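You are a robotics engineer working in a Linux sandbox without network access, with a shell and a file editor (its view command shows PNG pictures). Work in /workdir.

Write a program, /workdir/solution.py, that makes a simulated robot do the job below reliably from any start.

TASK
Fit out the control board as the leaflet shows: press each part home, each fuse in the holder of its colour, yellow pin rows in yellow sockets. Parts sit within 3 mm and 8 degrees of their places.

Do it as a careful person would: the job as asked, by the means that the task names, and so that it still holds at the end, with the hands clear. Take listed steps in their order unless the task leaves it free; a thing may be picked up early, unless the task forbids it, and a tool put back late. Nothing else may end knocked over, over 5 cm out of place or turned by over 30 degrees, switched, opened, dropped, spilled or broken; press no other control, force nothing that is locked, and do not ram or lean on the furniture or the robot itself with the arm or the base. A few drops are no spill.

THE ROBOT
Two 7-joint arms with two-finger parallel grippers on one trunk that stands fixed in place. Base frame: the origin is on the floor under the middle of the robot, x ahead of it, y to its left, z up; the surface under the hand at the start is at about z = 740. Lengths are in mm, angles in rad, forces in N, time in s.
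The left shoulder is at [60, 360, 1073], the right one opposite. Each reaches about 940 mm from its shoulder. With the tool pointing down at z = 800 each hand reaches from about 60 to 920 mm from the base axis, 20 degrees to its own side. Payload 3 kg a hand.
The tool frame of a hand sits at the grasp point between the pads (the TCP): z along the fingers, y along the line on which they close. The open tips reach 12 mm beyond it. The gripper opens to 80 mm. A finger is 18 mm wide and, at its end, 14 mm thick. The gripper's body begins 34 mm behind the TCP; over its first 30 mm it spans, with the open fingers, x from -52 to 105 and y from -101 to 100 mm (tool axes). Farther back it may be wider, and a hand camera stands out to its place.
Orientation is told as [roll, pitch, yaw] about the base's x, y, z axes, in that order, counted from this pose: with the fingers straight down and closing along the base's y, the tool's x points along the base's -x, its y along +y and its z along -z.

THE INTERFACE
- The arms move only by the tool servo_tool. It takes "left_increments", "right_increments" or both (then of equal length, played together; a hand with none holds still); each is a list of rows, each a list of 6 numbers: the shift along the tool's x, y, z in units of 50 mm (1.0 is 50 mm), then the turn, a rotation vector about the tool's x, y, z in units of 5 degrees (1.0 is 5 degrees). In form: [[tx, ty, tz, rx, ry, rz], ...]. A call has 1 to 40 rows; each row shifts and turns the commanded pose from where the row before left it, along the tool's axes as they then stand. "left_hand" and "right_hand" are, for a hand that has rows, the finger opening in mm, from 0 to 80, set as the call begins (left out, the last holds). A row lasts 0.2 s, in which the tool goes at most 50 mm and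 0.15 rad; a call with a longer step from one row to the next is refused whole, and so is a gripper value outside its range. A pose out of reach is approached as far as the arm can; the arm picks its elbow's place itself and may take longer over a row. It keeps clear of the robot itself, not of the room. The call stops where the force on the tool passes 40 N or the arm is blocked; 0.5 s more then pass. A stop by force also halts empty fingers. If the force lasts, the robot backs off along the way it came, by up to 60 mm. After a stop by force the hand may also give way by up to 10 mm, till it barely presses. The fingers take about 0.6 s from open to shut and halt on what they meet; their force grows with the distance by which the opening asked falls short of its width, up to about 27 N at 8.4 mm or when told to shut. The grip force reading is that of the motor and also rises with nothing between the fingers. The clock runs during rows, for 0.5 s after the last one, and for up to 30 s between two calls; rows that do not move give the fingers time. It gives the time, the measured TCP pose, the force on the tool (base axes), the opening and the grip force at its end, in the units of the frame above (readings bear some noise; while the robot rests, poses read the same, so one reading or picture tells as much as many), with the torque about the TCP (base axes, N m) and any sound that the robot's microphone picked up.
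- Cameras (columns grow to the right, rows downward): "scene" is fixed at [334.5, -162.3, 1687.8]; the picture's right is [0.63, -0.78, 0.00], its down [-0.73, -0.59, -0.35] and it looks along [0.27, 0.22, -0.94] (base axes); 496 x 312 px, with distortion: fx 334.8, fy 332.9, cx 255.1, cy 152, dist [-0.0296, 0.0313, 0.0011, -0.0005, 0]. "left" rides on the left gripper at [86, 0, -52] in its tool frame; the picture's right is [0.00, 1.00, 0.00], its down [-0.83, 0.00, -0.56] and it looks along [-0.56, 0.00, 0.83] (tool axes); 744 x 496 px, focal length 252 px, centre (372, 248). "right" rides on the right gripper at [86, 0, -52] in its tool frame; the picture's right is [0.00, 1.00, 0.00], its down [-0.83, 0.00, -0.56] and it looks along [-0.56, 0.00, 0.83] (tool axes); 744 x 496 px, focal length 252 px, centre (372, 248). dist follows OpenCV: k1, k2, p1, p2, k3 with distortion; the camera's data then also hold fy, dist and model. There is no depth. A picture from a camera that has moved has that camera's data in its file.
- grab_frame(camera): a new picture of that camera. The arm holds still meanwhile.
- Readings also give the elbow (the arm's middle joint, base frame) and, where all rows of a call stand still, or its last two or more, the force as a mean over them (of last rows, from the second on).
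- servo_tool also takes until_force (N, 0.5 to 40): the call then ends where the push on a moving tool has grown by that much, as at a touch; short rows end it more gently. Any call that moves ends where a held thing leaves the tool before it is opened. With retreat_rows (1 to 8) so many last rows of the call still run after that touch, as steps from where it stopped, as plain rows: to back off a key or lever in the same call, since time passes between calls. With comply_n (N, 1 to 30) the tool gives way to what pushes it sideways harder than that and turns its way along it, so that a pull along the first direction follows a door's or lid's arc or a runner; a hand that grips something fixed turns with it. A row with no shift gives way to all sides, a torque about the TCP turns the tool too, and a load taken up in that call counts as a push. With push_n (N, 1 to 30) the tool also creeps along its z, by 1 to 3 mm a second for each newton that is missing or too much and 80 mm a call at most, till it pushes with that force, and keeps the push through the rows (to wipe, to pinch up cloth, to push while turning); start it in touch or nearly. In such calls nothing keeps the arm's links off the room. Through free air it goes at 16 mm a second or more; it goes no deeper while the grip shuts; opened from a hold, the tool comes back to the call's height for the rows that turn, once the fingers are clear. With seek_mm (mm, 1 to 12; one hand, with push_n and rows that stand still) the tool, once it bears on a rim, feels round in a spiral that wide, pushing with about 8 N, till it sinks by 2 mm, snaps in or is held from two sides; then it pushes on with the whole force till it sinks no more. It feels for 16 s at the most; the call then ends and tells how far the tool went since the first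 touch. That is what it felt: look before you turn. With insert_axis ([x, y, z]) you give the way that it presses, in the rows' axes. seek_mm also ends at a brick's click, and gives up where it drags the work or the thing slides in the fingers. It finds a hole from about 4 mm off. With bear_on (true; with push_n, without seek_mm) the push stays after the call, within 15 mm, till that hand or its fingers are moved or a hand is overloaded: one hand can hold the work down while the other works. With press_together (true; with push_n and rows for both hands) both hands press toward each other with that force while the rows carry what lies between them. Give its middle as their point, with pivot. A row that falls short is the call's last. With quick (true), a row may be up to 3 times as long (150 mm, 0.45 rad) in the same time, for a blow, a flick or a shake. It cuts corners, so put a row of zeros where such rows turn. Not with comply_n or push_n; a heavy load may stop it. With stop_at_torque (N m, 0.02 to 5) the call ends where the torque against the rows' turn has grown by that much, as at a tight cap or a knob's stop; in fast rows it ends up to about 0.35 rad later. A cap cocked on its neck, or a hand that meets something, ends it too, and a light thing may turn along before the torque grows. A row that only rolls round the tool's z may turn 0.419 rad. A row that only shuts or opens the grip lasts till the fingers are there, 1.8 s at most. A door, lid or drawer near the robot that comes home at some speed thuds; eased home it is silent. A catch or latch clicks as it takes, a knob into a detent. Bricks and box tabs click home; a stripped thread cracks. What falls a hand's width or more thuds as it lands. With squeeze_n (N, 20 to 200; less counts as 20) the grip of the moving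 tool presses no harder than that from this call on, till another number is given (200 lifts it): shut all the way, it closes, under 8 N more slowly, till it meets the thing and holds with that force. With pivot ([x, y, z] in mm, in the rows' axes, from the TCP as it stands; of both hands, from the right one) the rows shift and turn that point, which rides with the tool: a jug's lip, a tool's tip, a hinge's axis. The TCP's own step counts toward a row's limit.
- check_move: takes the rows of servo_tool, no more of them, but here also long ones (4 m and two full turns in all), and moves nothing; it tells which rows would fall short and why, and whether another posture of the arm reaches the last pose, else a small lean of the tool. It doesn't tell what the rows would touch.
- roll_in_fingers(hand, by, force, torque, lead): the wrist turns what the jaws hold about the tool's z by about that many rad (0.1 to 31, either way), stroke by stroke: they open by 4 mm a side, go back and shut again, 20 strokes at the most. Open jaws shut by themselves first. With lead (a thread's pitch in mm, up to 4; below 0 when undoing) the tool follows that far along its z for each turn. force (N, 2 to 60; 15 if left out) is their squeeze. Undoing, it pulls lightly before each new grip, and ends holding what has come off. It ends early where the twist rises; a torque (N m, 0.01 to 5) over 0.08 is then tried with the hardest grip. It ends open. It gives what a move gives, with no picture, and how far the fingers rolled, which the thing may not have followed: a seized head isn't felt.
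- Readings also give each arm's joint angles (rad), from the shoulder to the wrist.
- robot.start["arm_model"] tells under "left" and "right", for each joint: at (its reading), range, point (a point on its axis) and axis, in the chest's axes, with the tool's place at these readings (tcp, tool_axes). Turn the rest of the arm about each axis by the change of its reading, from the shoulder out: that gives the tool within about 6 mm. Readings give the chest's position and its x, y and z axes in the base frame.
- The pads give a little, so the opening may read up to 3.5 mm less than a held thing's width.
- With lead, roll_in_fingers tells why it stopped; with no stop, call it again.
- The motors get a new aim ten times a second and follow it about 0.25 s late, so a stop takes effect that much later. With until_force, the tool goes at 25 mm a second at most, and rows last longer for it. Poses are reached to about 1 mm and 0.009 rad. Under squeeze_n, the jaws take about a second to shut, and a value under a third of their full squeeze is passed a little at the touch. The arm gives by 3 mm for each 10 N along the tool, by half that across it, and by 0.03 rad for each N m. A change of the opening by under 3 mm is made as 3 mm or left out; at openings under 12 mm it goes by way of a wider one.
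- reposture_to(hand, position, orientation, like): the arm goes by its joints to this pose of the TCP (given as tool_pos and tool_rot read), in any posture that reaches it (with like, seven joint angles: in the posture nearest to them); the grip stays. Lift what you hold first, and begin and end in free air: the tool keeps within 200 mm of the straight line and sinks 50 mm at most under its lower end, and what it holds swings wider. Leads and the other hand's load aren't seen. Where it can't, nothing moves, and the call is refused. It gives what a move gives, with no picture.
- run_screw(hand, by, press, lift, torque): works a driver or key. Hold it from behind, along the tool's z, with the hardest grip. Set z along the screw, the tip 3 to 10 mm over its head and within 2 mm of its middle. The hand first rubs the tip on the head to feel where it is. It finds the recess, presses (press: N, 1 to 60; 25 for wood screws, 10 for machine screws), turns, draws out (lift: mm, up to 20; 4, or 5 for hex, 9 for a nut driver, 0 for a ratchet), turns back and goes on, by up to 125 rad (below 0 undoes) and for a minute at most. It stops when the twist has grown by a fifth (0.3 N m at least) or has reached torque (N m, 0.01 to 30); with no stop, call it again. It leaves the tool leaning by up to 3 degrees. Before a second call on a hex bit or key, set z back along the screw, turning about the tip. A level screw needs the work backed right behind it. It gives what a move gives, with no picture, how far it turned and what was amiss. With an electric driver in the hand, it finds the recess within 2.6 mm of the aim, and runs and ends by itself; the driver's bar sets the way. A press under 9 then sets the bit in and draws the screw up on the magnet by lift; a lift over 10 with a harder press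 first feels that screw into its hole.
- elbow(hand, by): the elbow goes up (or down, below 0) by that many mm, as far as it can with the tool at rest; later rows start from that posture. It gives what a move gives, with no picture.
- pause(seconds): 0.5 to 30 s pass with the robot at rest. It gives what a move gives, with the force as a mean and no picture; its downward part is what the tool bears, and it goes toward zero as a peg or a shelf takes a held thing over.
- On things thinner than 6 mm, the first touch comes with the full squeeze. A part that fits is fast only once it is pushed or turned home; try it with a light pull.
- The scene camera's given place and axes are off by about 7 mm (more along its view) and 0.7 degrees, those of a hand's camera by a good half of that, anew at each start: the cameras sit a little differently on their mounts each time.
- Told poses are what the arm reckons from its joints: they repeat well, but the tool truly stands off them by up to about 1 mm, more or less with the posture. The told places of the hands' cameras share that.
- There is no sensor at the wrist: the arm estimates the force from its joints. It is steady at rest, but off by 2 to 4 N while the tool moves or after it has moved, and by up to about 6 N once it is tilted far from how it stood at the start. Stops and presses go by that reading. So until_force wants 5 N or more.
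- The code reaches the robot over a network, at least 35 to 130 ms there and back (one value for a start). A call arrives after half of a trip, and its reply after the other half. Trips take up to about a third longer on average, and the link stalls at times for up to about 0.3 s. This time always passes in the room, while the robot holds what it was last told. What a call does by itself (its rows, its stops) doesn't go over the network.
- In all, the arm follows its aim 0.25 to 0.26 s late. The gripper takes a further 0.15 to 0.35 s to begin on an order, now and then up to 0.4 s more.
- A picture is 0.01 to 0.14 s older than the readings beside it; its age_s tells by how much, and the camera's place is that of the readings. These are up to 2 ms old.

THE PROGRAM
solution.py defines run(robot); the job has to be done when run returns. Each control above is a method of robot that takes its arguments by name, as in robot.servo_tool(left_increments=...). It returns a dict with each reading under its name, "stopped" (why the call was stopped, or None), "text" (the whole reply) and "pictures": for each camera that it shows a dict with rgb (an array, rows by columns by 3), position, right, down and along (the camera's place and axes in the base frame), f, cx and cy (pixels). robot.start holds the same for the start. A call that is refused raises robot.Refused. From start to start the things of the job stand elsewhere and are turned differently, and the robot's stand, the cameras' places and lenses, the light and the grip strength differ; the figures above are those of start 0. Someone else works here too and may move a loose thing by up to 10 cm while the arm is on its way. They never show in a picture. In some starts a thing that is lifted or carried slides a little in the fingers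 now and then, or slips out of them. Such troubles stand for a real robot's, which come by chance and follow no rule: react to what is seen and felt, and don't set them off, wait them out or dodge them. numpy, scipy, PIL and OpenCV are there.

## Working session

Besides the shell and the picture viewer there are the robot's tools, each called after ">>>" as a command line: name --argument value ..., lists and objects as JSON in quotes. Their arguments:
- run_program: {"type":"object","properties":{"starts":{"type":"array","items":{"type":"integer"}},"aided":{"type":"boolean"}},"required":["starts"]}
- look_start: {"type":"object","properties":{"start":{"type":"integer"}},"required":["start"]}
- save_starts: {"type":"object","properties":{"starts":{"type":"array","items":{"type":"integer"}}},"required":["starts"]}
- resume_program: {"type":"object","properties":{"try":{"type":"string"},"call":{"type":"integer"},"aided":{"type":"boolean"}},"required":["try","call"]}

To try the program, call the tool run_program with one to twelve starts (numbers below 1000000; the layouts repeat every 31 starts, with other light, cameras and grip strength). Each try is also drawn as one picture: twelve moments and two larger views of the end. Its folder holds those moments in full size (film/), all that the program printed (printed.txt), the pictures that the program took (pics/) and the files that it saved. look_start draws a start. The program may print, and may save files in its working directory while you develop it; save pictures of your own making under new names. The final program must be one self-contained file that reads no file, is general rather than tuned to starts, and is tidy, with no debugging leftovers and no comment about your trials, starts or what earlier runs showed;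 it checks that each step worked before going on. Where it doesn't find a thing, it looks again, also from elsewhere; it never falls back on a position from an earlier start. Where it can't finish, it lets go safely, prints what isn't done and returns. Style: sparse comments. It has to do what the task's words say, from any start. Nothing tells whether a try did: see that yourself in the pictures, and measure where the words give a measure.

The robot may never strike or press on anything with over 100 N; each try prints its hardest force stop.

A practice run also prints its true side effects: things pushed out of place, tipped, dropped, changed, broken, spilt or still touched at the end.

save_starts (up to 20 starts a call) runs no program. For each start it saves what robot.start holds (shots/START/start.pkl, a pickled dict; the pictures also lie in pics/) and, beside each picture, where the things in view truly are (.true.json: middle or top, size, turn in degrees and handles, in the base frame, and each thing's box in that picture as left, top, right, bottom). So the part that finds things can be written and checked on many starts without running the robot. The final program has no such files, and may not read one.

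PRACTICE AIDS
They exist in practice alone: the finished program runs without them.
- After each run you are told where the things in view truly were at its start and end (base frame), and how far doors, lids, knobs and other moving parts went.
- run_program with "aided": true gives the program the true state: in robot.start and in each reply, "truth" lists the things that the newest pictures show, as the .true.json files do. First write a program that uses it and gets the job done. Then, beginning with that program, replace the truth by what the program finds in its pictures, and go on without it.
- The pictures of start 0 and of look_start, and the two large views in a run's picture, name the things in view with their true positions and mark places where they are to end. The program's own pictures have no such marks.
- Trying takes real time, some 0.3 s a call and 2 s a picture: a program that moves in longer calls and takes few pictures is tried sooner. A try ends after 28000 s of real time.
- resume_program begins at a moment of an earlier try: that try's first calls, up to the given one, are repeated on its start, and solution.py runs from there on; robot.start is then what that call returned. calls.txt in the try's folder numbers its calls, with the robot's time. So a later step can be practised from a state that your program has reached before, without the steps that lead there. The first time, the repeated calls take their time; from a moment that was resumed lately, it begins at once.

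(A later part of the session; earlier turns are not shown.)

```bash
cd /workdir && cat src/45_hands.py src/50_cell.py src/55_calibrate.py src/60_bench.py
```

```text
TOUCH = 6.0


def camera_pose(picture):
    axes = np.transpose([picture["right"], picture["down"], picture["along"]])
    return frame(Rotation.from_matrix(axes).as_matrix(), picture["position"])


class Hand:
    """One arm with its gripper and its camera."""

    def __init__(self, robot, name, readings):
        self.robot, self.name, self.readings = robot, name, readings
        chest = frame(np.transpose(readings["chest axes"]), readings["chest position"])
        self.chain = Chain(readings["arm_model"][name], chest)
        self.side = side = 1 if name == "left" else -1
        arms = (-0.4, 0.8, 1, 1.8, 0, 1), (-0.4, 0.8, 1, 1.8, -1.5, 1.4), (0.3, 0.3, 0, 2.1, 0, 1), (
            0.6, 0.8, -1, 1.8, -1.5, 1.4)
        self.seeds = np.array([(*np.multiply(arm, (side, 1) * 3), roll) for arm in arms for roll in (-2.7, -0.8, 1.1)])
        self.aim, self.held, self.span, self.snapped = self.pose, None, 0, False
        self.mount = inv(self.pose) @ camera_pose(robot.start["pictures"][name])
        self.blur, self.gain, self.showings = 0.8, np.ones(3), []

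    @property
    def pose(self):
        turned = Rotation.from_euler("xyz", self.readings[self.name + "_tool_rot"]).as_matrix()
        return frame(turned, self.readings[self.name + "_tool_pos"]) @ DOWN

    @property
    def joints(self):
        return np.array(self.readings[self.name + "_joint angles"])

    @property
    def width(self):
        return self.readings[self.name + "_gripper_width"]

    @property
    def force(self):
        return np.array(self.readings[self.name + "_contact_force"])

    def call(self, control, **arguments):
        try:
            reply = getattr(self.robot, control)(**arguments)
        except self.robot.Refused as refusal:
            raise NoWay(f"the {self.name} arm refused: {refusal}")
        self.readings.update(reply)
        self.snapped |= any("snap" in line for line in reply["text"].splitlines() if line.startswith("heard"))
        for hand in (self, self.other):
            if hand.held and hand.width < 1.2:
                part, hand.held, self.aim = hand.held, None, self.pose
                raise Lost(part.kind, apply(hand.pose, part.middle), fell=True)
        return reply["stopped"]

    def play(self, rows, opening=None, **options):
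        if opening is not None:
            options[self.name + "_hand"] = float(opening)
        return self.call("servo_tool", **{self.name + "_increments": np.array(rows, float).tolist()}, **options)

    def slide(self, target, stride=35, **options):
        """Moves the tool straight to a pose; tells why it stopped short, if it did."""
        lag = log(inv(self.pose) @ self.aim) * 0.65
        start = self.pose @ exp(np.r_[np.clip(lag[:3], -0.008, 0.008), np.clip(lag[3:], -1, 1)])
        way = log(inv(start) @ target)
        n = int(min(max(norm(way[3:]) / stride, norm(way[:3]) / 0.12) + 1, 40))
        rows = [np.r_[way[3:] @ exp(way * k / n)[:3, :3] / 50, np.degrees(way[:3]) / 5] / n for k in range(n)]
        stopped = self.play(rows, **options)
        done = (inv(start) @ self.pose)[:3, 3] @ way[3:] / max(way[3:] @ way[3:], 1e-6)
        self.aim = start @ exp(way * done) if stopped else target
        return stopped

    def touch(self, target, early):
        """Moves gently to a pose or a touch; tells by how many mm it fell short. A stop earlier than that is tried again."""
        way = unit((target - self.pose)[:3, 3])
        for force in (TOUCH, TOUCH + 3):
            self.slide(target, until_force=force)
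            short = (target - self.pose)[:3, 3] @ way
            if short < early:
                break
        return short

    def push(self, force):
        """Presses down, leaning in so that the arm's give does not drag the work."""
        inward = unit((self.chain.points[0] - self.pose[:3, 3]) * (1, 1, 0))
        way = unit(0.2 * inward - (0, 0, 1)) @ self.pose[:3, :3]
        self.play([np.zeros(6)] * 6, push_n=force, insert_axis=way.tolist(), comply_n=3)
        self.aim = self.pose

    def move(self, target, **options):
        stopped = self.slide(target, **options)
        if stopped:
            raise Trouble(f"the {self.name} hand was stopped: {stopped}")

    def release(self, play):
        self.held = None
        self.grip(min(self.span + 2 * play, 80))

    def swing(self, target, posture):
        """Moves the tool to a pose by the joints."""
        roll, pitch, yaw = Rotation.from_matrix((target @ DOWN @ turn(y=1e-3))[:3, :3]).as_euler("xyz")
        stopped = self.call("reposture_to", hand=self.name, position=target[:3, 3].tolist(),
                            orientation=[roll, pitch, yaw], like=posture.tolist())
        self.aim = self.pose
        return stopped

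    def grip(self, opening, **options):
        return self.play([np.zeros(6)], opening, **options)

    def body(self, tool, opening=None):
        boxes = PALM + finger_boxes(self.width if opening is None else opening)
        return (boxes + self.held.kind.boxes.at(self.held.pose) if self.held else boxes).at(tool)

    def look(self, picture=None, settled=False):
        if picture is None:
            if not settled:
                self.call("pause", seconds=0.5)
            picture = self.robot.grab_frame(camera=self.name)["pictures"][self.name]
        tool = self.pose
        image = (picture["rgb"] * self.gain).astype(np.float32)
        view = View(image, tool @ self.mount, picture["f"], (picture["cx"], picture["cy"]), self.blur)
        view.tool, view.width = tool, self.width
        view.things = [(shape, tool @ lead) for shape, lead in fingers(self.width)]
        return view

    def facing(self, point, distance, yaw, lean):
        """The tool pose from which the camera looks at a point; lean 0 is straight down."""
        camera = turn(z=yaw) @ turn(y=-lean) @ frame(np.array([[0, 1, 0], [1, 0, 0], [0, 0, -1]]))
        return shift(*point) @ camera @ shift(z=-distance) @ inv(self.mount)


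# ---------------------------------------------------------------- getting about

TABLE, TABLE_EDGE = 740.0, 280.0
SWING_ROOM = 14.0
LUMP = Boxes.spanning((-16, 16, -16, 16, -6, 20))


class Cell:
    """The two hands and all that they have to keep clear of."""

    def __init__(self, robot):
        readings = dict(robot.start)
        self.hands = left, right = [Hand(robot, name, readings) for name in HANDS]
        left.other, right.other = right, left
        self.fixed = Boxes.spanning((200, 1400, -900, 900, 600, TABLE + 170), (790, 1400, -900, 900, 600, TABLE + 290))
        self.board, self.loose, self.unknown = None, [], []

    def scenery(self, without=None):
        return Boxes.joined([self.fixed] + [part.kind.boxes.at(part.pose) for part in self.loose if part is not without]
                            + [LUMP.at(shift(*at)) for at in self.unknown])

    def surroundings(self, hand, without=None):
        other = hand.other
        return self.scenery(without) + other.body(other.pose) + other.chain.links(other.joints)[0]

    @staticmethod
    def room(hand, q, obstacles):
        return (hand.body(hand.chain.forward(q)[0]) + hand.chain.links(q)).gap(obstacles)

    @staticmethod
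    def postures(hand, targets, obstacles, near=None):
        """The best posture for each target, and its cost; that is infinite where there is none."""
        near = hand.joints if near is None else near
        seeds = np.r_[[near], hand.seeds]
        q, found = hand.chain.solve(np.repeat(targets, len(seeds), 0), np.tile(seeds, (len(targets), 1)))
        cost = np.where(found, hand.chain.strain(q) + 0.25 * abs(q - near).max(1) + 0.1 * norm(q - near, axis=1), np.inf)
        if found.any():
            room = hand.chain.links(q[found]).gap(obstacles)
            cost[found] += np.where(room > 8, (30 - room) / 10, np.inf)
        best = cost.reshape(len(targets), -1).argmin(1) + np.arange(len(targets)) * len(seeds)
        return q[best], cost[best]

    def passable(self, hand, a, b, obstacles):
        share = np.linspace(0, 1, int(abs(b - a) @ (45, 45, 35, 35, 16, 16, 8)) + 3)[:, None]
        q = a + (b - a) * share
        path, room = hand.chain.forward(q)[0][:, :3, 3], self.room(hand, q, obstacles)
        stray = norm(path - path[0] - (path[-1] - path[0]) * share, axis=1).max()
        sag = min(path[0, 2], path[-1, 2]) - path[:, 2].min()
        tight = np.minimum(room[0] + 0.1 * norm(path - path[0], axis=1), room[-1] + 0.1 * norm(path - path[-1], axis=1))
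        return stray < (90 if hand.held else 160) and sag < 40 and (room > np.minimum(tight - 1.5, SWING_ROOM)).all()

    def peril(self, at):
        """How bad it would be if a part slipped out at some points: it may bounce off the table or land on the board."""
        high = np.maximum(at[..., 2] - TABLE, 0)
        beside = (abs(apply(inv(self.board), at)[..., :2]) - (80, 55)).max(-1)
        return (30 * np.exp(np.minimum(TABLE_EDGE - at[..., 0], 0) / (15 + 0.4 * high)) + high / 60
                + 4 * np.exp(-np.maximum(beside, 0) / (10 + 0.2 * high)))

    def waypoints(self, hand, goal, obstacles):
        shares = np.linspace(0, 1, 5 if hand.held else 4)[:, None]
        line = hand.joints + (goal - hand.joints) * shares
        tools = hand.chain.forward(line)[0]
        straight = tools[0, :3, 3] + (tools[-1, :3, 3] - tools[0, :3, 3]) * shares
        targets = [tools @ shift(z=-70)] + [shift(x, y * hand.side, z) @ tools for x, y, z in (
            (0, 0, 50), (-30, 0, 120), (-110, 0, 70), (0, 120, 40), (-100, 160, 140))]
        spots = [straight + (-20, 0, 60), (470, 230 * hand.side, TABLE + 240)]
        if hand.held:
            spots += [straight, straight + (0, 0, 30)]
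            spots += [(self.board[0, 3] - 130, y * hand.side, TABLE + z) for y in (40, 170) for z in (90, 140)]
        targets += [[placed(tool, at) for tool, at in zip(tools, np.broadcast_to(spot, straight.shape))] for spot in spots]
        q, found = hand.chain.solve(np.concatenate(targets), np.tile(line, (len(targets), 1)))
        q = np.r_[q[found], line[1:-1]]
        return q[self.room(hand, q, obstacles) > SWING_ROOM]

    def leg_costs(self, hand, nodes):
        costs = 0.8 + 1.3 * abs(nodes[:, None] - nodes).max(2)
        if hand.held:
            share = np.linspace(0.1, 0.9, 4)[:, None]
            q = nodes[:, None, None] * (1 - share) + nodes[:, None] * share
            at = hand.chain.forward(q.reshape(-1, 7))[0][:, :3, 3].reshape(*q.shape[:3], 3)
            costs = (costs + norm(np.diff(at, axis=2), axis=3).sum(2) / 100) * (1 + self.peril(at).mean(2))
        return costs

    @staticmethod
    def follow(hand, target, posture):
        """Goes along one leg, with a part in short and so gentle stages; tells whether the arm accepted it."""
        way = posture - hand.joints
        path = hand.chain.forward(posture - way * np.linspace(0, 1, 9)[:, None])[0][:, :3, 3]
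        stages = int(norm(np.diff(path, axis=0), axis=1).sum() / 130) + 1 if hand.held else 1
        for left in range(stages)[::-1]:
            q = posture - way * left / stages
            try:
                stopped = hand.swing(hand.chain.forward(q)[0][0] if left else target, q)
            except NoWay:
                return False
            if stopped:
                raise Trouble(f"the {hand.name} hand was stopped: {stopped}")
        return True

    def travel(self, hand, target, posture=None):
        """Takes a hand through free air to a pose."""
        obstacles = self.surroundings(hand)
        if posture is None:
            (posture,), (cost,) = self.postures(hand, target[None], obstacles)
            if cost == np.inf:
                raise NoWay(f"the {hand.name} hand cannot reach {target[:3, 3].round()}")
        if hand.body(target).gap(obstacles) < 1:
            raise NoWay(f"the {hand.name} hand has no room at {target[:3, 3].round()}")
        nodes = np.r_[[posture, hand.joints], self.waypoints(hand, posture, obstacles)]
        costs, sound, here = self.leg_costs(hand, nodes), set(), 1
        while here:
            before = shortest_path(costs, indices=0, return_predecessors=True)[1]
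            if before[here] < 0:
                raise NoWay(f"the {hand.name} hand finds no way to {target[:3, 3].round()}")
            a, b = here, before[here]
            while a and ((a, b) in sound or self.passable(hand, nodes[a], nodes[b], obstacles)):
                sound.add((a, b))
                a, b = b, before[b]
            if not a:
                a, b = here, before[here]
                if self.follow(hand, hand.chain.forward(nodes[b])[0][0] if b else target, nodes[b]):
                    here = b
                else:
                    nodes[here], sound = hand.joints, set()
            costs[a, b] = costs[b, a] = 0

    def choose(self, hand, targets, costs=0.0, room=SWING_ROOM):
        """Goes to the best of some poses that is free; tells which, or None."""
        targets, obstacles = np.array(targets), self.surroundings(hand)
        costs = np.where(hand.body(targets).gap(obstacles) > room, costs, np.inf)
        free = np.argsort(costs, kind="stable")[:min(np.isfinite(costs).sum(), 60)]
        if len(free):
            q, effort = self.postures(hand, targets[free], obstacles)
            total = effort + costs[free]
            for k in np.argsort(total)[:min(np.isfinite(total).sum(), 3)]:
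                try:
                    self.travel(hand, targets[free[k]], q[k])
                    return free[k]
                except NoWay:
                    pass

    def park(self, hand):
        spots = np.array([(420, 340, 230), (380, 440, 260), (330, 300, 330)]) * (1, hand.side, 1) + (0, 0, TABLE)
        if norm(spots - hand.pose[:3, 3], axis=1).min() > 30:
            for spot in spots:
                poses = [shift(*spot) @ turn(z=yaw) @ DOWN for yaw in range(-120, 121, 30)]
                if self.choose(hand, poses, abs(np.arange(-4, 5)) * 0.1) is not None:
                    return
            raise NoWay(f"the {hand.name} hand cannot get out of the way")

    def clear_away(self, hand, at):
        """Parks a hand if it might be in the way of work at a spot."""
        if (hand.pose[1, 3] - at[1]) * hand.side < 330 or hand.pose[2, 3] < TABLE + 100:
            self.park(hand)


# ---------------------------------------------------------------- the board and the cameras

def board_patches(view, board, marks, step=1):
    patches = []
    for shape, lead in marks:
        pose = board @ lead
        if view.sees(apply(pose, shape.centre)):
            near = [(s, board @ p) for s, p in marks if p is not lead and norm(p[:3, 3] - lead[:3, 3]) < 42]
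            patches.append(Patch(view, shape, apply(pose, shape.verts), 6 * step, step, 4 if step == 1 else 2,
                                 near + view.things, strict=0.05 if step == 1 else 0.5, lead=lead))
    return [patch for patch in patches if not patch.empty]


def finger_patches(view, tool, width, step=1, things=()):
    corners = list(product((0, 19), (-11, 12), (-9, 9)))
    pair = fingers(width)
    return [Patch(view, shape, apply(tool @ lead, corners), 5 * step, step, 4 if step == 1 else 2,
                  [(shape, tool @ pair[1 - k][1]), *things][width > 20:], strict=0.05 if step == 1 else 0.5, lead=lead)
            for k, (shape, lead) in enumerate(pair)]


def whitener(information, degrees, mm):
    """Weights for the error of a pose measured in pictures, which is never below the given floor."""
    spread = 9 * inv(information + stiffness(30, 100)) + inv(stiffness(degrees, mm))
    return np.linalg.cholesky(inv(spread)).T


def find_board(views, around, reach, cell):
    """Matches a coloured plan of the board, at any turn, with views laid flat; gives a pose and its score."""
    plan = np.full((126, 176, 3), 40, np.float32)
    plan[8:118, 8:168] = PAINT["board"]
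    for _, prisms, at in SEATS:
        for outline, low, high, paint in prisms:
            if high > low:
                cv2.fillConvexPoly(plan, np.round(np.add(outline, at[:2]) + (87.5, 62.5)).astype(np.int32), PAINT[paint])
    plan = blurred(chroma(cv2.resize(plan, (176 // cell, 126 // cell), interpolation=cv2.INTER_AREA)), 1)
    steps, best = np.arange(-reach - 90, reach + 90, cell), (-1, None)
    maps = [chroma(blurred(view.image, 1)) for view in views]
    for yaw in range(0, 360, 4):
        plane = shift(*around[:2], TABLE - TABLE_TOP + 3) @ turn(z=yaw)
        score = 0
        for view, colours in zip(views, maps):
            flat = np.nan_to_num(view.sample(lattice(plane, steps, steps), colours))
            flat[::2, ::2] += 0.02
            score = score + cv2.dilate(cv2.matchTemplate(flat, plan, cv2.TM_CCOEFF_NORMED), np.ones((len(views),) * 2))
        _, top, _, (u, v) = cv2.minMaxLoc(score / len(views))
        if top > best[0]:
            best = top, plane @ shift(steps[u] + 88 - cell / 2, steps[v] + 63 - cell / 2, -3)
    return best[::-1]


def fit_board(view, board, marks=MARKS, steps=(3, 2, 1), doubt=(2, 6)):
    """The board's pose as one view shows it, what is known of it, and how well the marks show (0 to 1)."""
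    prior = board, stiffness(*doubt)
    for step in steps:
        patches = board_patches(view, board, marks, step)
        if len(patches) < 4:
            return board, np.zeros((6, 6)), 0.0
        board, _, information = fit(patches, board, prior)
    return board, information, float(np.median([patch.gain(board) for patch in patches]))


def sight_fingers(hand, views, starts):
    """Where the fingers stand in the tool's frame, by views that show them at some openings."""
    def patches(tool, step):
        return [patch for view in views for patch in finger_patches(view, tool, view.width, step)]

    for view in views:
        view.pose, view.blur = hand.mount, hand.blur
    prior = np.eye(4), stiffness(0.001, 6)
    tried = [fit(patches(start, 3), start, prior, rounds=5)[0] for start in starts]
    tool = max(tried, key=lambda tool: sum(patch.gain(tool) for patch in patches(tool, 2)))
    for step in (2, 1):
        tool = fit(patches(tool, step), tool, prior)[0]
    return placed(np.eye(4), tool[:3, 3])


def hand_eye(hand, sightings, board):
    """The camera's mount and the level board that agree with sightings: tool pose, board in the camera, weights."""
    def misfit(x):
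        mount, pose = exp(x[:6]) @ hand.mount, board @ exp(x[6:])
        errors = [weights @ log(inv(tool @ mount @ seen) @ pose) for tool, seen, weights in sightings]
        return np.r_[np.ravel(errors), x[:3] / 0.008, x[3:6] / 1.5, pose[2, :2] / 0.0007]

    x = least_squares(misfit, np.zeros(12), loss="soft_l1").x
    return exp(x[:6]) @ hand.mount, board @ exp(x[6:])


def misfit_at(view, board, blur):
    view.blur = blur
    return sum(patch.compare(board, False)[0] for patch in board_patches(view, board, MARKS))


# ---------------------------------------------------------------- getting to know the bench

FLOORS = Boxes.spanning((-900, 900, -420, 700, -200, TABLE_TOP), (-270, 270, -110, 110, -200, KIT_TOP),
                        (-88, 88, -63, 63, -200, 0))
FIXTURES = Boxes.joined(
    [FLOORS, Boxes.spanning(*((x * 78, x * 97, y * 49, y * 73, KIT_TOP, 1.5) for x in (-1, 1) for y in (-1, 1)))]
    + [Boxes.around(shape).at(lead) for shape, lead in NESTS + MARKS[:len(SEATS)]])
UNCHARTED = Boxes.spanning(*((side * 410, side * 700, -200, 200, TABLE_TOP, TABLE_TOP + 110) for side in (-1, 1)))
LEAFLET_LEAN = 35
ASIDE = 0, -50, 50


def leaflet_boxes(foot, half=215):
    """The room of a leaflet that leans back from a foot line along x."""
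    return Boxes.spanning((-half, half, 0, 120, -20, 330)).at(foot @ turn(x=-LEAFLET_LEAN))


def white_balance(view, board):
    """The gains that make the table in front of the kit board grey."""
    table = view.sample(lattice(board @ shift(z=TABLE_TOP), np.arange(-330, 330, 5), np.arange(-260, -140, 5))) + 1
    tint = np.nanmedian((table / table.mean(2, keepdims=True)).reshape(-1, 3), 0)
    return 1 / np.clip(np.nan_to_num(tint, nan=1), 0.8, 1.25)


class Bench(Cell):
    """Finds the board, sets the cameras right and learns what stands around."""

    def __init__(self, robot):
        super().__init__(robot)
        self.seated, self.foot, self.clutter = {}, None, None
        self.tried, self.inspected, self.empty, self.surveys, self.unsure = [], [], [], 0, set()

    def set_board(self, board, doubt=0.0):
        self.board = board
        leaflet = leaflet_boxes(board @ shift(0, 130, TABLE_TOP), 330) if self.foot is None else leaflet_boxes(self.foot)
        clutter = [UNCHARTED.at(board)] + (self.clutter or [])
        seated = [part.kind.boxes.at(self.seat(k)) for k, part in self.seated.items()]
        self.fixed = Boxes.joined([FIXTURES.at(board).grown(doubt), leaflet] + clutter + seated)

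    def seat(self, k):
        return self.board @ MARKS[k][1]

    def things(self, without=None):
        known = [(shape, self.board @ lead) for shape, lead in [(TRAY, np.eye(4))] + NESTS + MARKS]
        known += [(part.kind.shape, self.seat(k)) for k, part in self.seated.items()]
        return known + [(part.kind.shape, part.pose) for part in self.loose if part is not without]

    def glance(self, hand, point, distance, yaw, lean):
        """Looks at a point from about there; None if the hand cannot get near such a pose."""
        changes = np.array(list(product((0, 15, 35, 70), (0, -25, 25, -55, 55), (0, -10, 12, 26, 40))))
        poses = [hand.facing(point, distance + d, yaw + y, lean + tip) for d, y, tip in changes]
        if self.choose(hand, poses, abs(changes) @ (0.04, 0.04, 0.06)) is not None:
            return hand.look()

    def locate_board(self, views):
        for attempt, hand in enumerate(self.hands * 3):
            board, score = find_board(views, (640, 0), 280, 3)
            if score > 0.35:
                return self.set_board(board, 15)
            self.park(hand.other)
            view = self.glance(hand, (620, hand.side * 60 * attempt, TABLE), 380, 0, 25)
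            views = [view] if view else views
        raise Trouble("the board is not to be seen")

    def calibrate(self, hand):
        """Sets a hand's camera by its fingers and by the board; gives the board's pose as this arm finds it."""
        hand.grip(46)
        views = [self.glance(hand, apply(self.board, (-150 * hand.side, -250, TABLE_TOP)), 210, 0, 5) or hand.look()]
        hand.grip(14)
        views.append(hand.look())
        hand.gain = hand.gain * white_balance(views[0], self.board)
        starts = [shift(a / 2, b, a * 0.87) for a, b in product((-5, 0, 5), (-4, 0, 4))]
        hand.mount = inv(sight_fingers(hand, views, starts)) @ hand.mount
        hand.grip(0)
        sightings, board, side = [], self.board, hand.side
        for distance, yaw, lean in ((190, 0, 10), (150, -55 * side, 28), (140, 0, 34), (145, 0, 5), (150, 60, 26),
                                    (150, 110, 22), (170, 30, 18), (170, -30, 18), (210, 0, 25)):
            view = self.glance(hand, board[:3, 3], distance, yaw, lean) if len(sightings) < 6 else None
            if view is None:
                continue
            seen, information, gain = fit_board(view, board) if sightings else (board, None, 0)
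            if gain < 0.08:
                seen, information, gain = fit_board(view, find_board([view], board[:3, 3], 50, 2)[0])
            if gain > 0.08:
                if len(sightings) == 1:
                    hand.blur = min((0.35, 0.5, 0.7, 0.9, 1.2, 1.5), key=lambda blur: misfit_at(view, seen, blur))
                sightings.append((view.tool, inv(view.pose) @ seen, whitener(information, 0.1, 0.3)))
                board = seen if len(sightings) == 1 else board
                self.set_board(board, 3)
        if len(sightings) < 3:
            raise Trouble(f"the {hand.name} camera does not make out the board")
        hand.mount, board = hand_eye(hand, sightings, board)
        return board

    def prepare(self):
        self.locate_board([hand.look() for hand in self.hands])
        boards = []
        for hand in self.hands:
            self.park(hand.other)
            boards.append(self.calibrate(hand))
        self.set_board(level(between(*boards, 0.5)))

    def sweep(self, hand, count):
        """Views of the half of the bench on this hand's side; later sweeps reach farther and look from other sides."""
        self.park(hand.other)
        hand.grip(0)
        spots = [(40, -90, -20, 8), (160, -90, 20, 8), (280, -80, -10, 8), (280, 100, 25, 22), (170, 110, -25, 22),
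                 (50, 120, 20, 22)]
        if count:
            front = TABLE_EDGE + 110 - self.board[0, 3]
            spots = [(290, front, 0, 8), (90, front, 0, 8)] + spots + [(30, 0, 0, 5)]
        views = [self.glance(hand, apply(self.board, (-x * hand.side, y, KIT_TOP)), 185,
                             -(yaw + ASIDE[count % 3]) * hand.side, lean) for x, y, yaw, lean in spots]
        return [view for view in views if view]
```

```bash
cd /workdir && cat src/62_grasps.py src/65_parts.py
```

```text
# ---------------------------------------------------------------- ways to hold a part

class Grasps:
    """Tool poses in a part's frame, each with the width held, the fingers' play on opening, and a cost."""

    def __init__(self, pose, width, cost, play=2.0):
        self.pose, self.width = pose, width
        self.cost, self.play = cost + 0 * width, play + 0 * width

    @staticmethod
    def of(hand):
        """The grasp in which a hand has its part."""
        return Grasps(inv(hand.held.pose)[None], np.array([hand.span]), 0)

    def __getitem__(self, index):
        return Grasps(self.pose[index], self.width[index], self.cost[index], self.play[index])

    def __len__(self):
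        return len(self.width)

    def __add__(self, other):
        return Grasps(*(np.concatenate([getattr(self, key), getattr(other, key)]) for key in ("pose", "width", "cost", "play")))

    def dearer(self, cost):
        """The same grasps at an added cost, without those that it rules out."""
        return Grasps(self.pose, self.width, self.cost + cost, self.play)[np.isfinite(self.cost + cost)]

    def moved(self, before, after=np.eye(4)):
        return Grasps(before @ self.pose @ after, self.width, self.cost, self.play)

    def fingers(self, play=None):
        return finger_boxes(self.width, self.width + 2 * (self.play if play is None else play), swept=True).at(self.pose)

    def bearings(self):
        """Numbers the different orientations; gives the cheapest grasp of each and every grasp's number."""
        order = np.argsort(self.cost)
        keys = np.round(self.pose[order, :3, :3].reshape(-1, 9) * 50 + 0.123).astype(int)
        _, first, number = np.unique(keys, axis=0, return_index=True, return_inverse=True)
        return order[first], number.ravel()[np.argsort(order)]


def face_grasps(shape, axis, cell=0.6):
    """The grasps that close on a part's body along its x (0) or y (1), from all round that axis."""
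    u, z = (grid.ravel() for grid in np.meshgrid(np.arange(-21 + cell / 2, 21, cell), np.arange(-12 + cell / 2, 24, cell)))
    low, high = shape.low[:, :, None], shape.high[:, :, None]
    inside = (low[:, 1 - axis] < u) & (u < high[:, 1 - axis]) & (low[:, 2] < z) & (z < high[:, 2])
    far, near = np.where(inside, high[:, axis], -99).max(0), np.where(inside, low[:, axis], 99).min(0)
    points = np.c_[u * axis, u * (1 - axis), z][far > near]
    far, near = far[far > near], near[far > near]
    side, depth = (grid.reshape(-1, 1) for grid in np.meshgrid(np.arange(-14, 15, 2), np.arange(-22, 9, 1.0)))
    found = None
    for angle in range(0, 360, 15):
        tool = shift(*shape.centre) @ turn(z=90 * (1 - axis)) @ turn(y=angle)
        across, _, along = apply(inv(tool), points).T
        across, along = abs(across - side), along - depth
        lane = (across < PAD_HALF + 1) & (along < PAD_TIP + 1)
        outer, inner = np.where(lane, far, -99).max(1, keepdims=True), np.where(lane, near, 99).min(1, keepdims=True)
        touch = (across < PAD_HALF - 0.5) & (along > PAD_ROOT) & (along < PAD_TIP - 0.5)
        touch = (touch & (far > outer - 0.7) & (near < inner + 0.7) & (points[:, 2] > 0)).astype(float)
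        count = touch.sum(1) + 1e-6
        middle = touch @ points / count[:, None]
        spread = np.sqrt(np.maximum(touch @ (points ** 2).sum(1) / count - (middle ** 2).sum(1), 1e-6))
        lopsided = abs(middle[:, 1 - axis])
        cost = 6 / spread + 25 / (count * cell ** 2) + 0.12 * lopsided + 0.002 * (side ** 2)[:, 0]
        poses = np.tile(tool, (len(side), 1, 1))
        poses[:, :3, 3] += side * tool[:3, 0] + depth * tool[:3, 2] + (outer + inner) / 2 * np.eye(3)[axis]
        some = Grasps(poses, (outer - inner)[:, 0], cost)[cost < 8]
        found = found + some if found else some
    return found


def rough_grasps(kind, pose):
    """Grasps from above at any turn, in the base frame, that keep off the pins' points; they only serve to carry a part."""
    boxes = kind.boxes.at(pose)
    cube = np.array(list(product(np.linspace(-1, 1, 9), repeat=3)))
    points = np.concatenate([apply(middle, cube * size[:3]) for middle, size in zip(boxes.poses, boxes.sizes)])
    pointed = (apply(inv(pose), points)[:, 2] < -0.5) & (kind.name != "plug")
    side, depth = (grid.reshape(-1, 1) for grid in np.meshgrid(np.arange(-9, 10, 3), np.arange(-18, 3, 1.0)))
    found = kind.grasps[:0]
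    for yaw, lean in product(range(0, 180, 15), (0, -15, 15, -30, 30)):
        tool = shift(*apply(pose, kind.weight)) @ turn(z=yaw) @ DOWN @ turn(y=lean)
        x, y, z = apply(inv(tool), points).T
        inside = np.minimum(PAD_HALF - abs(x - side), PAD_TIP - z + depth)
        ends, spots, pricked = [], [], False
        for sign in (1, -1):
            ends.append(np.where(inside > -1, sign * y, -99).max(1, keepdims=True))
            touch = (inside > 1.2) & (z - depth > PAD_ROOT) & (sign * y > ends[-1] - 1.5)
            pricked |= (pointed & (inside > -2) & (sign * y > ends[-1] - 2.5)).any(1)
            spots.append(touch @ np.c_[x, z] / np.where(touch.any(1), touch.sum(1), np.nan)[:, None])
        width = (ends[0] + ends[1])[:, 0]
        cost = 2 + 10 * norm(spots[0] - spots[1], axis=1) / width + 0.12 * norm(spots[0] + spots[1], axis=1)
        cost += 0.1 * abs(side[:, 0]) + 0.15 * np.maximum(-6 - depth[:, 0], 0)
        poses = np.tile(tool, (len(side), 1, 1))
        poses[:, :3, 3] += np.c_[side, (ends[0] - ends[1]) / 2, depth] @ tool[:3, :3].T
        found += Grasps(poses, width, cost)[(width > 3) & (cost < 14) & ~(pricked & (abs(tool[:3, 1] @ pose[:3, 2]) > 0.2))]
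    return found


def with_room(grasps, obstacles, both_ways=True):
    """Those of some grasps, given in the base frame, that leave the hand room; the fingers get the play that suits."""
    grasps = grasps[grasps.pose[:, 2, 2] < -0.6]
    gap = grasps.fingers(1.5).gap(obstacles, 3)
    grasps = grasps.dearer(np.where(gap > 0.1, 0.8 / np.maximum(gap, 0.6), np.inf))
    plays, raised = np.array([1.5, 2.5, 3.5, 5.0]), grasps.moved(shift(z=3))
    slack = np.array([np.minimum(raised.fingers(play).gap(obstacles, 5) * 1.3 + 0.3, play) for play in plays])
    grasps.play = plays[slack.argmax(0)]
    grasps = grasps.dearer(3 / np.maximum(slack.max(0), 0.1) + 2.5 * (1 + grasps.pose[:, 2, 2]))
    if both_ways:
        grasps += grasps.moved(np.eye(4), turn(z=180))
    gap = np.minimum(*(PALM.at(grasps.pose @ shift(z=-back)).gap(obstacles, 20) for back in (0, STANDOFF)))
    return grasps.dearer(np.where(gap > 5, 6 / np.maximum(gap, 5), np.inf))


def couples(giving, taking, count=6):
    """The best pairs of grasps by which two hands can hold a part at once, as indices and costs."""
    i, j = np.nonzero(giving.pose[:, :3, 2] @ taking.pose[:, :3, 2].T < 0.06)
    (ones, one), (others, other) = giving.bearings(), taking.bearings()
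    sort = one[i] * len(others) + other[j]
    sorts, index = np.unique(sort, return_inverse=True)
    a, b = giving[ones[sorts // len(others)]], taking[others[sorts % len(others)]]
    roomy = (PALM.at(a.pose @ shift(z=-8)).gap(PALM.at(b.pose @ shift(z=-8)), 8) > -2)[index]
    i, j, sort = i[roomy], j[roomy], sort[roomy]
    cost, found = giving.cost[i] + taking.cost[j], {}
    order = np.argsort(cost)[np.unique(np.geomspace(2000, len(cost) + 2000, 20000).astype(int)[1:-1]) - 2000] if len(i) else i
    for batch in np.array_split(order, len(order) // 1000 + 1) if len(order) else ():
        if len(found) >= count and sorted(pair[0] for pair in found.values())[count - 1] < cost[batch[0]] + 1.5:
            break
        a, b = giving[i[batch]], taking[j[batch]]
        near = a.fingers(2).gap(b.fingers(3), 4)
        batch, a, b, near = batch[near > 0.7], a[near > 0.7], b[near > 0.7], near[near > 0.7]
        far = np.minimum(PALM.at(a.pose).gap(PALM.at(b.pose) + b.fingers(3), 15), PALM.at(b.pose).gap(a.fingers(2), 15))
        for k, total in zip(batch[far > 4], (cost[batch] + 5 / near + 16 / np.maximum(far, 4))[far > 4]):
            found[sort[k]] = min(found.get(sort[k], (np.inf,)), (total, i[k], j[k]))
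    return sorted(found.values())[:count]


# ---------------------------------------------------------------- finding the parts

PLAN_X, PLAN_Y = np.arange(-440, 440, 1.5), np.arange(-430, 240, 1.5)


def floor_under(points):
    """Height of the table, the kit board or the control board under points, in the board's frame."""
    x, y = abs(points[..., 0]), abs(points[..., 1])
    return np.select([(x < 88) & (y < 63), (x < 270) & (y < 110)], [0, KIT_TOP], TABLE_TOP)


HUES = {"red": (-25, 12), "green": (95, 165), "blue": (205, 243), "purple": (243, 300)}
TELLTALES = {"driver": "blue", "blue fuse": "blue", "red fuse": "red", "display": "red", "radio": "purple",
             "plug": "green", "relay": "any"}


def hues_of(image, on_board=False):
    """Masks by hue; on the green board only a green that is lighter than its surroundings counts."""
    hue, saturation, light = np.moveaxis(cv2.cvtColor(image, cv2.COLOR_RGB2HSV), 2, 0)
    strong = (saturation > 0.27) & (saturation * light > 12)
    masks = {name: strong & ((hue - low) % 360 < high - low) for name, (low, high) in HUES.items()}
    if np.any(on_board):
        masks["green"] &= ~on_board | (light > 8 + 1.4 * cv2.medianBlur(np.clip(light, 0, 255).astype(np.uint8), 61))
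    return masks


def telltales(view, board, known):
    """Maps of a picture, by hue, and for anything off-colour or sharp-edged; known things are left out."""
    def over(z, x, y, middle=0):
        return (abs(view.ground(board @ shift(0, middle, z))) < (x, y)).all(2)

    image, tray = blurred(view.image, 0.9), over(0, 98, 74) | over(KIT_TOP, 98, 74)
    wood = over(KIT_TOP, 267, 107)
    lines = (over(KIT_TOP, 273, 113) | over(TABLE_TOP, 273, 113)) & ~wood | over(KIT_TOP, 34, 8, -95)
    plain = ~(view.covered(known, 4) | lines | tray)
    light = np.log(image + 25)
    edges = np.hypot(cv2.Sobel(light, -1, 1, 0), cv2.Sobel(light, -1, 0, 1)).max(2)
    edges = cv2.morphologyEx(np.clip(edges * 2 - 0.7, 0, 1) * plain, cv2.MORPH_CLOSE, np.ones((7, 7)))
    colour = np.clip(strangeness(image, np.where(plain, wood, 0.5)) / (5 + 0.08 * image.mean(2)) - 0.5, 0, 1)
    layers = hues_of(image, tray)
    foreign = over(0, 79, 54) & (layers["green"] | (image[..., 1] < 1.1 * image[..., ::2].max(2)))
    foreign = cv2.morphologyEx(foreign.astype(np.float32), cv2.MORPH_OPEN, np.ones((6, 6)))
    layers["any"] = np.where(tray, foreign, np.maximum(edges * 0.7, colour))
    blank = np.where(view.covered(view.things, 5), np.nan, ~view.covered(known[1 + len(NESTS):], 4))
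    return {name: (layer * blank).astype(np.float32) for name, layer in layers.items()}


def evidence(views, board, known):
    """The telltale maps of many views merged into plans of the bench, and the plans' grid."""
    plan = lattice(np.eye(4), PLAN_X, PLAN_Y)
    plan[..., 2] = floor_under(plan) + 6
    points, totals, weights = apply(board, plan), dict.fromkeys([*HUES, "any"], 0), 0.1
    for view in views:
        flat = {name: view.sample(points, layer) for name, layer in telltales(view, board, known).items()}
        weight = (200 / norm(points - view.pose[:3, 3], axis=2)) ** 5 * np.isfinite(flat["any"])
        totals, weights = {name: totals[name] + np.nan_to_num(flat[name]) * weight for name in flat}, weights + weight
    on_table = points[..., 0] > TABLE_EDGE + 10
    return {name: (total / weights * on_table).astype(np.float32) for name, total in totals.items()}, plan


def thickest(signs, plan, start, radius):
    """Climbs from a spot to the middle of the evidence round it; gives that and the area of evidence there."""
    for _ in range(8):
        weight = signs * (norm(plan[..., :2] - start[:2], axis=2) < radius)
        start = (np.tensordot(weight, plan, 2) + 1e-3 * start) / (weight.sum() + 1e-3)
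    return start, weight.sum() * (plan[0, 1, 0] - plan[0, 0, 0]) ** 2


class Kind:
    """A sort of part, with the ways in which it can lie on a flat top."""

    def __init__(self, name):
        self.name, self.shape = name, Shape(PARTS[name])
        self.boxes = Boxes.around(self.shape)
        self.twins = [np.eye(4), turn(z=180)] if "fuse" in name else [np.eye(4)]
        low, high = self.shape.low, self.shape.high
        self.weight = np.average((low + high) / 2, 0, (high - low).prod(1))
        self.pins, self.top = -low[:, 2].min(), high[:, 2].max()
        self.hue, self.outline = TELLTALES[name], Shape(merged(PARTS[name]))
        self.hue_weight = 100 * (name in ("driver", "radio", "relay"))
        planes, downs = ConvexHull(self.shape.verts).equations, []
        for plane in planes:
            down = plane[:3]
            foot = self.weight - down * (down @ self.weight + plane[3])
            fresh = all(apply(twin, down) @ other < 0.995 for other in downs for twin in self.twins)
            if fresh and (planes @ np.r_[foot, 1]).max() < 0.3:
                downs.append(down)
        self.rests = [align(down, (0, 0, -1)) for down in downs]
        middle = shift(*self.shape.centre) if name == "plug" else shift(z=self.top / 2)
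        tips = {"relay": (0, 90, 180, 270), "plug": (0, 180)}.get(name, (0, 180)[:len(self.twins)])
        self.lookalikes = np.array([middle @ turn(y=tip) @ turn(z=yaw) @ inv(middle)
                                    for tip in tips for yaw in (0, 180)[:3 - len(self.twins)]])

    @cached_property
    def grasps(self):
        return face_grasps(self.shape, 0) + face_grasps(self.shape, 1)

    def lying(self, turned, at, floor):
        pose = shift(*at) @ turned @ shift(*-self.shape.centre)
        return shift(z=floor - apply(pose, self.shape.verts)[:, 2].min()) @ pose

    def differ(self, a, b):
        centre = shift(*self.shape.centre)
        return min((apart(a @ twin @ centre, b @ centre) for twin in self.twins), key=lambda d: d[1])

    def alike(self, a, b, degrees=10):
        return norm(apply(a - b, self.shape.centre)) < degrees / 3 and any(
            ((a @ twin)[:3, :3] * b[:3, :3]).sum() > 1 + 2 * np.cos(np.radians(degrees)) for twin in self.twins)


KINDS = {name: Kind(name) for name in PARTS}


class Part:
    """A part as last seen; its pose is in the base frame, or in the tool's while it is held.

    lead is the misfit by which this pose has beaten those that look like it."""

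    def __init__(self, kind, pose, lead=0.0):
        self.kind, self.pose, self.lead = kind, pose, lead

    def at(self, pose):
        return Part(self.kind, pose, self.lead)

    @property
    def middle(self):
        return apply(self.pose, self.kind.shape.centre)


def settled(part, board):
    """The part laid exactly on the table or the kit board, if it was seen to lie about so."""
    kind, up = part.kind, part.pose[2, :3]
    floor = board[2, 3] + floor_under(apply(inv(board) @ part.pose, kind.weight))
    rest = max(((rest @ twin)[2, :3] for rest in kind.rests for twin in kind.twins), key=lambda rest: rest @ up)
    pose = kind.lying(frame(part.pose[:3, :3]) @ align(rest, up), part.middle, floor)
    mm, degrees = kind.differ(pose, part.pose)
    flat = mm < 2.5 and degrees < 8 and kind.boxes.at(pose).gap(FLOORS.at(board)) > -1
    return part.at(pose) if flat else part


def held_still(kind, pose, degrees, mm):
    """A prior on a pose, its spreads given in the base's axes about the part's middle."""
    link = carry(shift(*kind.shape.centre) @ frame(pose[:3, :3].T))
    return pose, link.T @ stiffness(degrees, mm) @ link


def part_patches(kind, views, things, points, step, border=2):
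    patches = [Patch(view, kind.shape, points, border, step, 3 if step == 1 else 2, things + view.things, plain=1,
                     strict=0.3 if step == 1 else 1) for view in views]
    return [patch for patch in patches if not patch.empty]


def bare_misfit(patches):
    return max(sum(patch.compare(None, False)[0] for patch in patches), 1)


def recognise(kind, priors, views, things, oddness):
    """Fits guesses at a part's pose to views of a spot, ever finer; gives the best.

    oddness tells for a kind and its poses by how many mm these float or sink into the bench."""
    best, middle = [(prior[0], prior) for prior in priors], shift(*kind.shape.centre)
    ways = np.r_[np.eye(3), -np.eye(3)]
    tips = [middle @ turn(*12 * way) @ inv(middle) for way in ways] + [np.eye(4)]
    for step, count, slack, keep, jogs in ((2, 2, 0.7, 4, []), (2, 3, 0.7, 4, tips),
                                           (1, 3, 0.4, 1, [shift(*1.2 * way) for way in ways])):
        best += [(best[0][0] @ jog, held_still(kind, best[0][0] @ jog, 15, 4)) for jog in jogs]
        window = np.concatenate([apply(pose, kind.outline.verts) for pose, _ in best])
        patches = part_patches(kind, views[:count], things, window, step, 5)
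        poses, costs, _ = zip(*(fit(patches, pose, prior, slack, 10) for pose, prior in best))
        odd = np.maximum(oddness(kind, np.array(poses)) - 2 * slack - 0.5, 0)
        kept = []
        for k in np.argsort(np.divide(costs, bare_misfit(patches)) + 0.03 * odd):
            if len(kept) < keep and not any(kind.alike(poses[k], other) for other, _ in kept):
                kept.append((poses[k], best[k][1]))
        best = kept
    return Part(kind, best[0][0])


def likeliest(parts, views, things):
    """Of parts of different kinds, the one that best explains the same window of some views; in a tie the larger."""
    def misfit(part):
        patches = part_patches(part.kind, views, things, window, 1, 5)
        return fit(patches, part.pose, held_still(part.kind, part.pose, 1, 0.7), 0.4, 4)[1] / part.kind.shape.radius ** 0.5

    window = np.concatenate([apply(part.pose, part.kind.outline.verts) for part in parts])
    return min(parts, key=misfit)


def refine(part, views, things, prior, slack=0.4):
    """The part as some views show it, starting from the pose of the prior."""
    pose = prior[0]
    for step in (2, 1):
        patches = part_patches(part.kind, views, things, apply(pose, part.kind.shape.verts), step, 4 + 4 * step)
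        pose = fit(patches, pose, prior, slack)[0]
    return part.at(pose)


def right_way_round(part, views, things, oddness):
    """The part, or the same with its pins elsewhere or its rows swapped, whichever the views favour."""
    kind, odd = part.kind, oddness(part.kind, part.pose @ part.kind.lookalikes)
    likes = kind.lookalikes[odd < odd[0] + 3]
    costs = np.r_[-part.lead / 2, np.zeros(len(likes) - 1)]
    for patch in part_patches(kind, views, things, np.concatenate([apply(part.pose @ like, kind.outline.verts) for like in likes]), 1, 6):
        tries = []
        for _ in range(2):
            like = likes[1 + np.argmin(tries[0][1:]) if tries and len(likes) > 1 else 0]
            body = fit([patch], part.pose @ like, held_still(kind, part.pose @ like, 2, 0.8), 0, 8)[0] @ inv(like)
            tries.append([patch.colour_misfit(body @ like, kind.hue_weight) for like in likes])
        costs += np.min(tries, 0)
    best = costs.argmin()
    return Part(kind, part.pose @ likes[best], np.delete(costs, best).min(initial=costs[best] + 1000) - costs[best])


def sharpness(patches, pose):
    """By what share the misfit grows, at the least, when the shape is drawn 1.5 mm aside in every view."""
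    here = sum(patch.compare(pose, False)[0] for patch in patches)
    aside = [sum(patch.compare(shift(*patch.view.pose[:3, axis] * way) @ pose, False)[0] for patch in patches)
             for axis in (0, 1) for way in (1.5, -1.5)]
    return min(aside) / max(here, 1) - 1


def plainness(part, views, things):
    """How well views bear out a part: its sharpness, and the share of the misfit that it takes away."""
    patches = part_patches(part.kind, views, things, apply(part.pose, part.kind.shape.verts), 1, 8)
    pose = fit(patches, part.pose, held_still(part.kind, part.pose, 0.5, 0.3), 0, 4)[0]
    return sharpness(patches, pose), 1 - sum(patch.compare(pose, False)[0] for patch in patches) / bare_misfit(patches)


def all_turns(count):
    """Orientations spread evenly."""
    k = np.arange(count) + 0.5
    near, far = np.sqrt(k / count), np.sqrt(1 - k / count)
    a, b = 2 * np.pi * k / np.sqrt(2), 2 * np.pi * k / 1.533751168755204
    turns = Rotation.from_quat(np.c_[near * np.sin(a), near * np.cos(a), far * np.sin(b), far * np.cos(b)])
    return np.array([frame(rot) for rot in turns.as_matrix()])


def grain(dx, dy):
    """Edges as two channels that do not tell light-to-dark from dark-to-light; strong ones count alike."""
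    return np.stack([dx * dx - dy * dy, 2 * dx * dy], -1) / (dx * dx + dy * dy + 1)[..., None]


def flat_signs(view, kind, grid, floor, things):
    """For a view laid flat: how well each spot suits a part's own hue, brass and greys, and its edges."""
    image = blurred(view.image, 0.9)
    image[view.covered(things, 1)] = np.nan
    flat = view.sample(grid, image)
    seen = cv2.erode(np.isfinite(flat[..., 0]).astype(np.float32), np.ones((3, 3)))
    flat = np.nan_to_num(flat) + 1
    hues, warmth = hues_of(flat, floor == 0), (flat @ WARM) / (flat @ GREY + 25) / (WOOD @ WARM)
    coloured, wooden = np.any(list(hues.values()), 0), floor == KIT_TOP
    light = np.log(flat + 20) * 2.2
    edges = grain(cv2.Sobel(light, -1, 1, 0), cv2.Sobel(light, -1, 0, 1)).mean(2)
    own = 1.6 * hues.get(kind.hue, coloured) - 0.6
    brass = (1 - wooden) * (np.clip(warmth * 2 - 0.6, 0, 1) - 0.3) - 0.5 * coloured
    greys = wooden * (np.clip(1.6 - warmth * 2, 0, 1) - 0.6) - 0.7 * coloured
    return (np.dstack([own, brass, greys, 3 * blurred(edges, 1)]) * seen[..., None]).astype(np.float32)


def flat_models(kind, poses, eye, at, half):
    """What flat_signs would like to see of a part at each of many poses, 1 mm to the pixel."""
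    shape, size = kind.outline, 2 * half + 1
    sheets = np.zeros((len(poses), size, size), np.uint8)
    rays = poses[:, None, :3, 3] + shape.verts @ poses[:, :3, :3].transpose(0, 2, 1) - eye
    corners = (eye + rays * (at[2] - eye[2]) / rays[..., 2:] - at)[..., :2] + half
    tints, labels = np.unique(shape.tints, return_inverse=True)
    for sheet, uv, seen in zip(sheets, np.round(corners * 16).astype(np.int32), inv(poses)[:, :3] @ np.r_[eye, 1]):
        for k in shape.order(seen):
            cv2.fillConvexPoly(sheet, uv[shape.faces[k]], int(labels[k]) + 1, cv2.LINE_8, 4)
    sheets = sheets.reshape(-1, size)
    paints = COLOURS[tints // 6].astype(np.float32)
    own = np.any(list(hues_of(paints[None]).values()), 0)[0]
    brass = ~own & (paints @ WARM > 30)
    sorts = np.r_[np.zeros((1, 3)), np.c_[own, brass, ~own & ~brass]].astype(np.float32)
    shades = blurred(np.r_[np.zeros((1, 4)), np.c_[sorts[1:, 0] + 1, paints.mean(1) / 100, np.cos(tints), np.sin(tints)]].astype(np.float32)[sheets], 0.6)
    edges = grain(*(cv2.Sobel(shades, -1, *order) for order in ((1, 0), (0, 1)))).mean(2)
    return np.dstack([sorts[sheets], edges]).reshape(len(poses), -1)


def shortlist(kind, views, things, board, at, perch, reach=14, keep=20):
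    """The poses near a spot, lying flat, leaning or perched that high, that correlate best with two views, as priors."""
    spot, half = apply(inv(board), at), int(kind.shape.radius * 1.15) + 2
    floors = np.unique(floor_under(spot + np.array(list(product((-20, 20), (-20, 20), (0,)))))) + board[2, 3]
    floors = floors[-1:] + perch if perch else floors
    at = np.r_[at[:2], floors.mean() + 8]
    flat = [kind.lying(turn(z=yaw) @ rest, at, floor) for floor in floors if not perch
            for rest in kind.rests for yaw in range(0, 360, 10)]
    leaning = [kind.lying(turned, at, floors[0] + 2) for turned in all_turns(1000)]
    poses, steps, score = np.array(flat + leaning), np.arange(-half - reach, half + reach + 1.0), 0
    grid = lattice(shift(*at), steps, steps)
    for view in views[:2]:
        eye = view.pose[:3, 3]
        under = apply(inv(board), eye + (grid - eye) * (board[2, 3] + KIT_TOP - eye[2]) / (at[2] - eye[2]))
        signs = flat_signs(view, kind, grid, floor_under(under), things + view.things)
        windows = np.lib.stride_tricks.sliding_window_view(signs, (2 * half + 1, 2 * half + 1, 5))
        match = (flat_models(kind, poses, eye, at, half) @ windows.reshape((2 * reach + 1) ** 2, -1).T)
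        match = match.reshape(len(poses), 2 * reach + 1, -1)
        match[len(flat):] = 0.97 * maximum_filter(match[len(flat):], (1, 3, 3))
        score = score + match
    score, guesses = score.reshape(len(poses), -1), []
    for k in np.argsort(-score.max(1))[:300]:
        pose = shift(*np.array(divmod(score[k].argmax(), 2 * reach + 1))[::-1] - reach) @ poses[k]
        lies, same = k < len(flat), [prior[0] for lay, prior in guesses if lay == (k < len(flat))]
        if len(same) < keep // 2 and not any(kind.alike(pose, other, 22) for other in same):
            guesses.append((lies, held_still(kind, pose, *(((0.7, 0.7, 15), (4, 4, 0.25)) if lies else (15, 4)))))
    return [prior for _, prior in guesses]


def best_views(views, at):
    """The views that show a spot, the nearest first."""
    def shows(view):
        u, v = view.project(at).astype(int)
        return view.sees(at, 28) and not view.covered(view.things, 14)[v, u]

    return sorted(filter(shows, views), key=lambda view: norm(view.pose[:3, 3] - at))


def kit_piece(board, at):
    """The bit of the kit board near a spot."""
    x, y, _ = apply(inv(board), at)
    (x0, x1), (y0, y1) = np.clip((x - 65, x + 65), -270, 270), np.clip((y - 65, y + 65), -110, 110)
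    if x0 == x1 or y0 == y1:
        return []
    return [(Shape([block((x0 + x1) / 2, (y0 + y1) / 2, x1 - x0, y1 - y0, TABLE_TOP, KIT_TOP - 0.3, "wood")]), board)]


def find_leaflet(signs):
    """The foot of the leaflet in the board's frame: the longest line in a plan of evidence that has clear table before it."""
    best, step = (0, None), PLAN_X[1] - PLAN_X[0]
    for yaw in np.arange(-20, 20.1, 0.5):
        along = lattice(turn(z=yaw), PLAN_X, np.arange(60, 260, step))
        cells = ((along[..., :2] - (PLAN_X[0], PLAN_Y[0])) / step).astype(np.float32)
        turned = cv2.remap(signs, cells[..., 0], cells[..., 1], cv2.INTER_LINEAR)
        line = cv2.blur(turned[6:] - turned[:-6], (int(420 / step), 3), borderType=cv2.BORDER_CONSTANT)
        _, top, _, (u, v) = cv2.minMaxLoc(line)
        if top > best[0]:
            best = top, shift(*along[v + 6, u, :2], TABLE_TOP) @ turn(z=yaw) @ shift(y=2)
    return best[1] if best[0] > 0.3 else None


def find_heaps(signs):
    """Where the plan shows things much larger than a part, and the room to leave them, in the board's frame."""
    solid = cv2.morphologyEx((signs > 0.4).astype(np.uint8), cv2.MORPH_OPEN, np.ones((9, 9)))
    _, labels, stats, _ = cv2.connectedComponentsWithStats(solid)
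    cut = (stats[:, 0] == 0) | (stats[:, 0] + stats[:, 2] == len(PLAN_X))
    large, spans = np.flatnonzero(stats[:, 4] > np.where(cut, 80, 1800))[1:], []
    for u, v, wide, deep, _ in stats[large]:
        x0, x1 = PLAN_X[u] - 250 * (u == 0), PLAN_X[u + wide - 1] + 250 * (u + wide == len(PLAN_X))
        y0, y1 = PLAN_Y[v], PLAN_Y[v + deep - 1]
        spans += [(x0 + 10, x1 - 10, y0, y1, TABLE_TOP, TABLE_TOP + 30)]
        spans += [(x0 + 60, x1 - 60, y0 - 20, y1 + 20, TABLE_TOP, TABLE_TOP + 140)] * int(x1 - x0 > 150)
    return cv2.dilate(np.isin(labels, large).astype(np.uint8), np.ones((17, 17))) > 0, spans


def peaks(signs, plan, least, radius=13):
    """Spots where the evidence is thickest, the strongest first."""
    signs, spots = blurred(signs, 4), []
    while signs.max() > least and len(spots) < 12:
        v, u = np.unravel_index(signs.argmax(), signs.shape)
        spots.append(plan[v, u])
        cv2.circle(signs, (int(u), int(v)), radius, 0, -1)
    return spots
```

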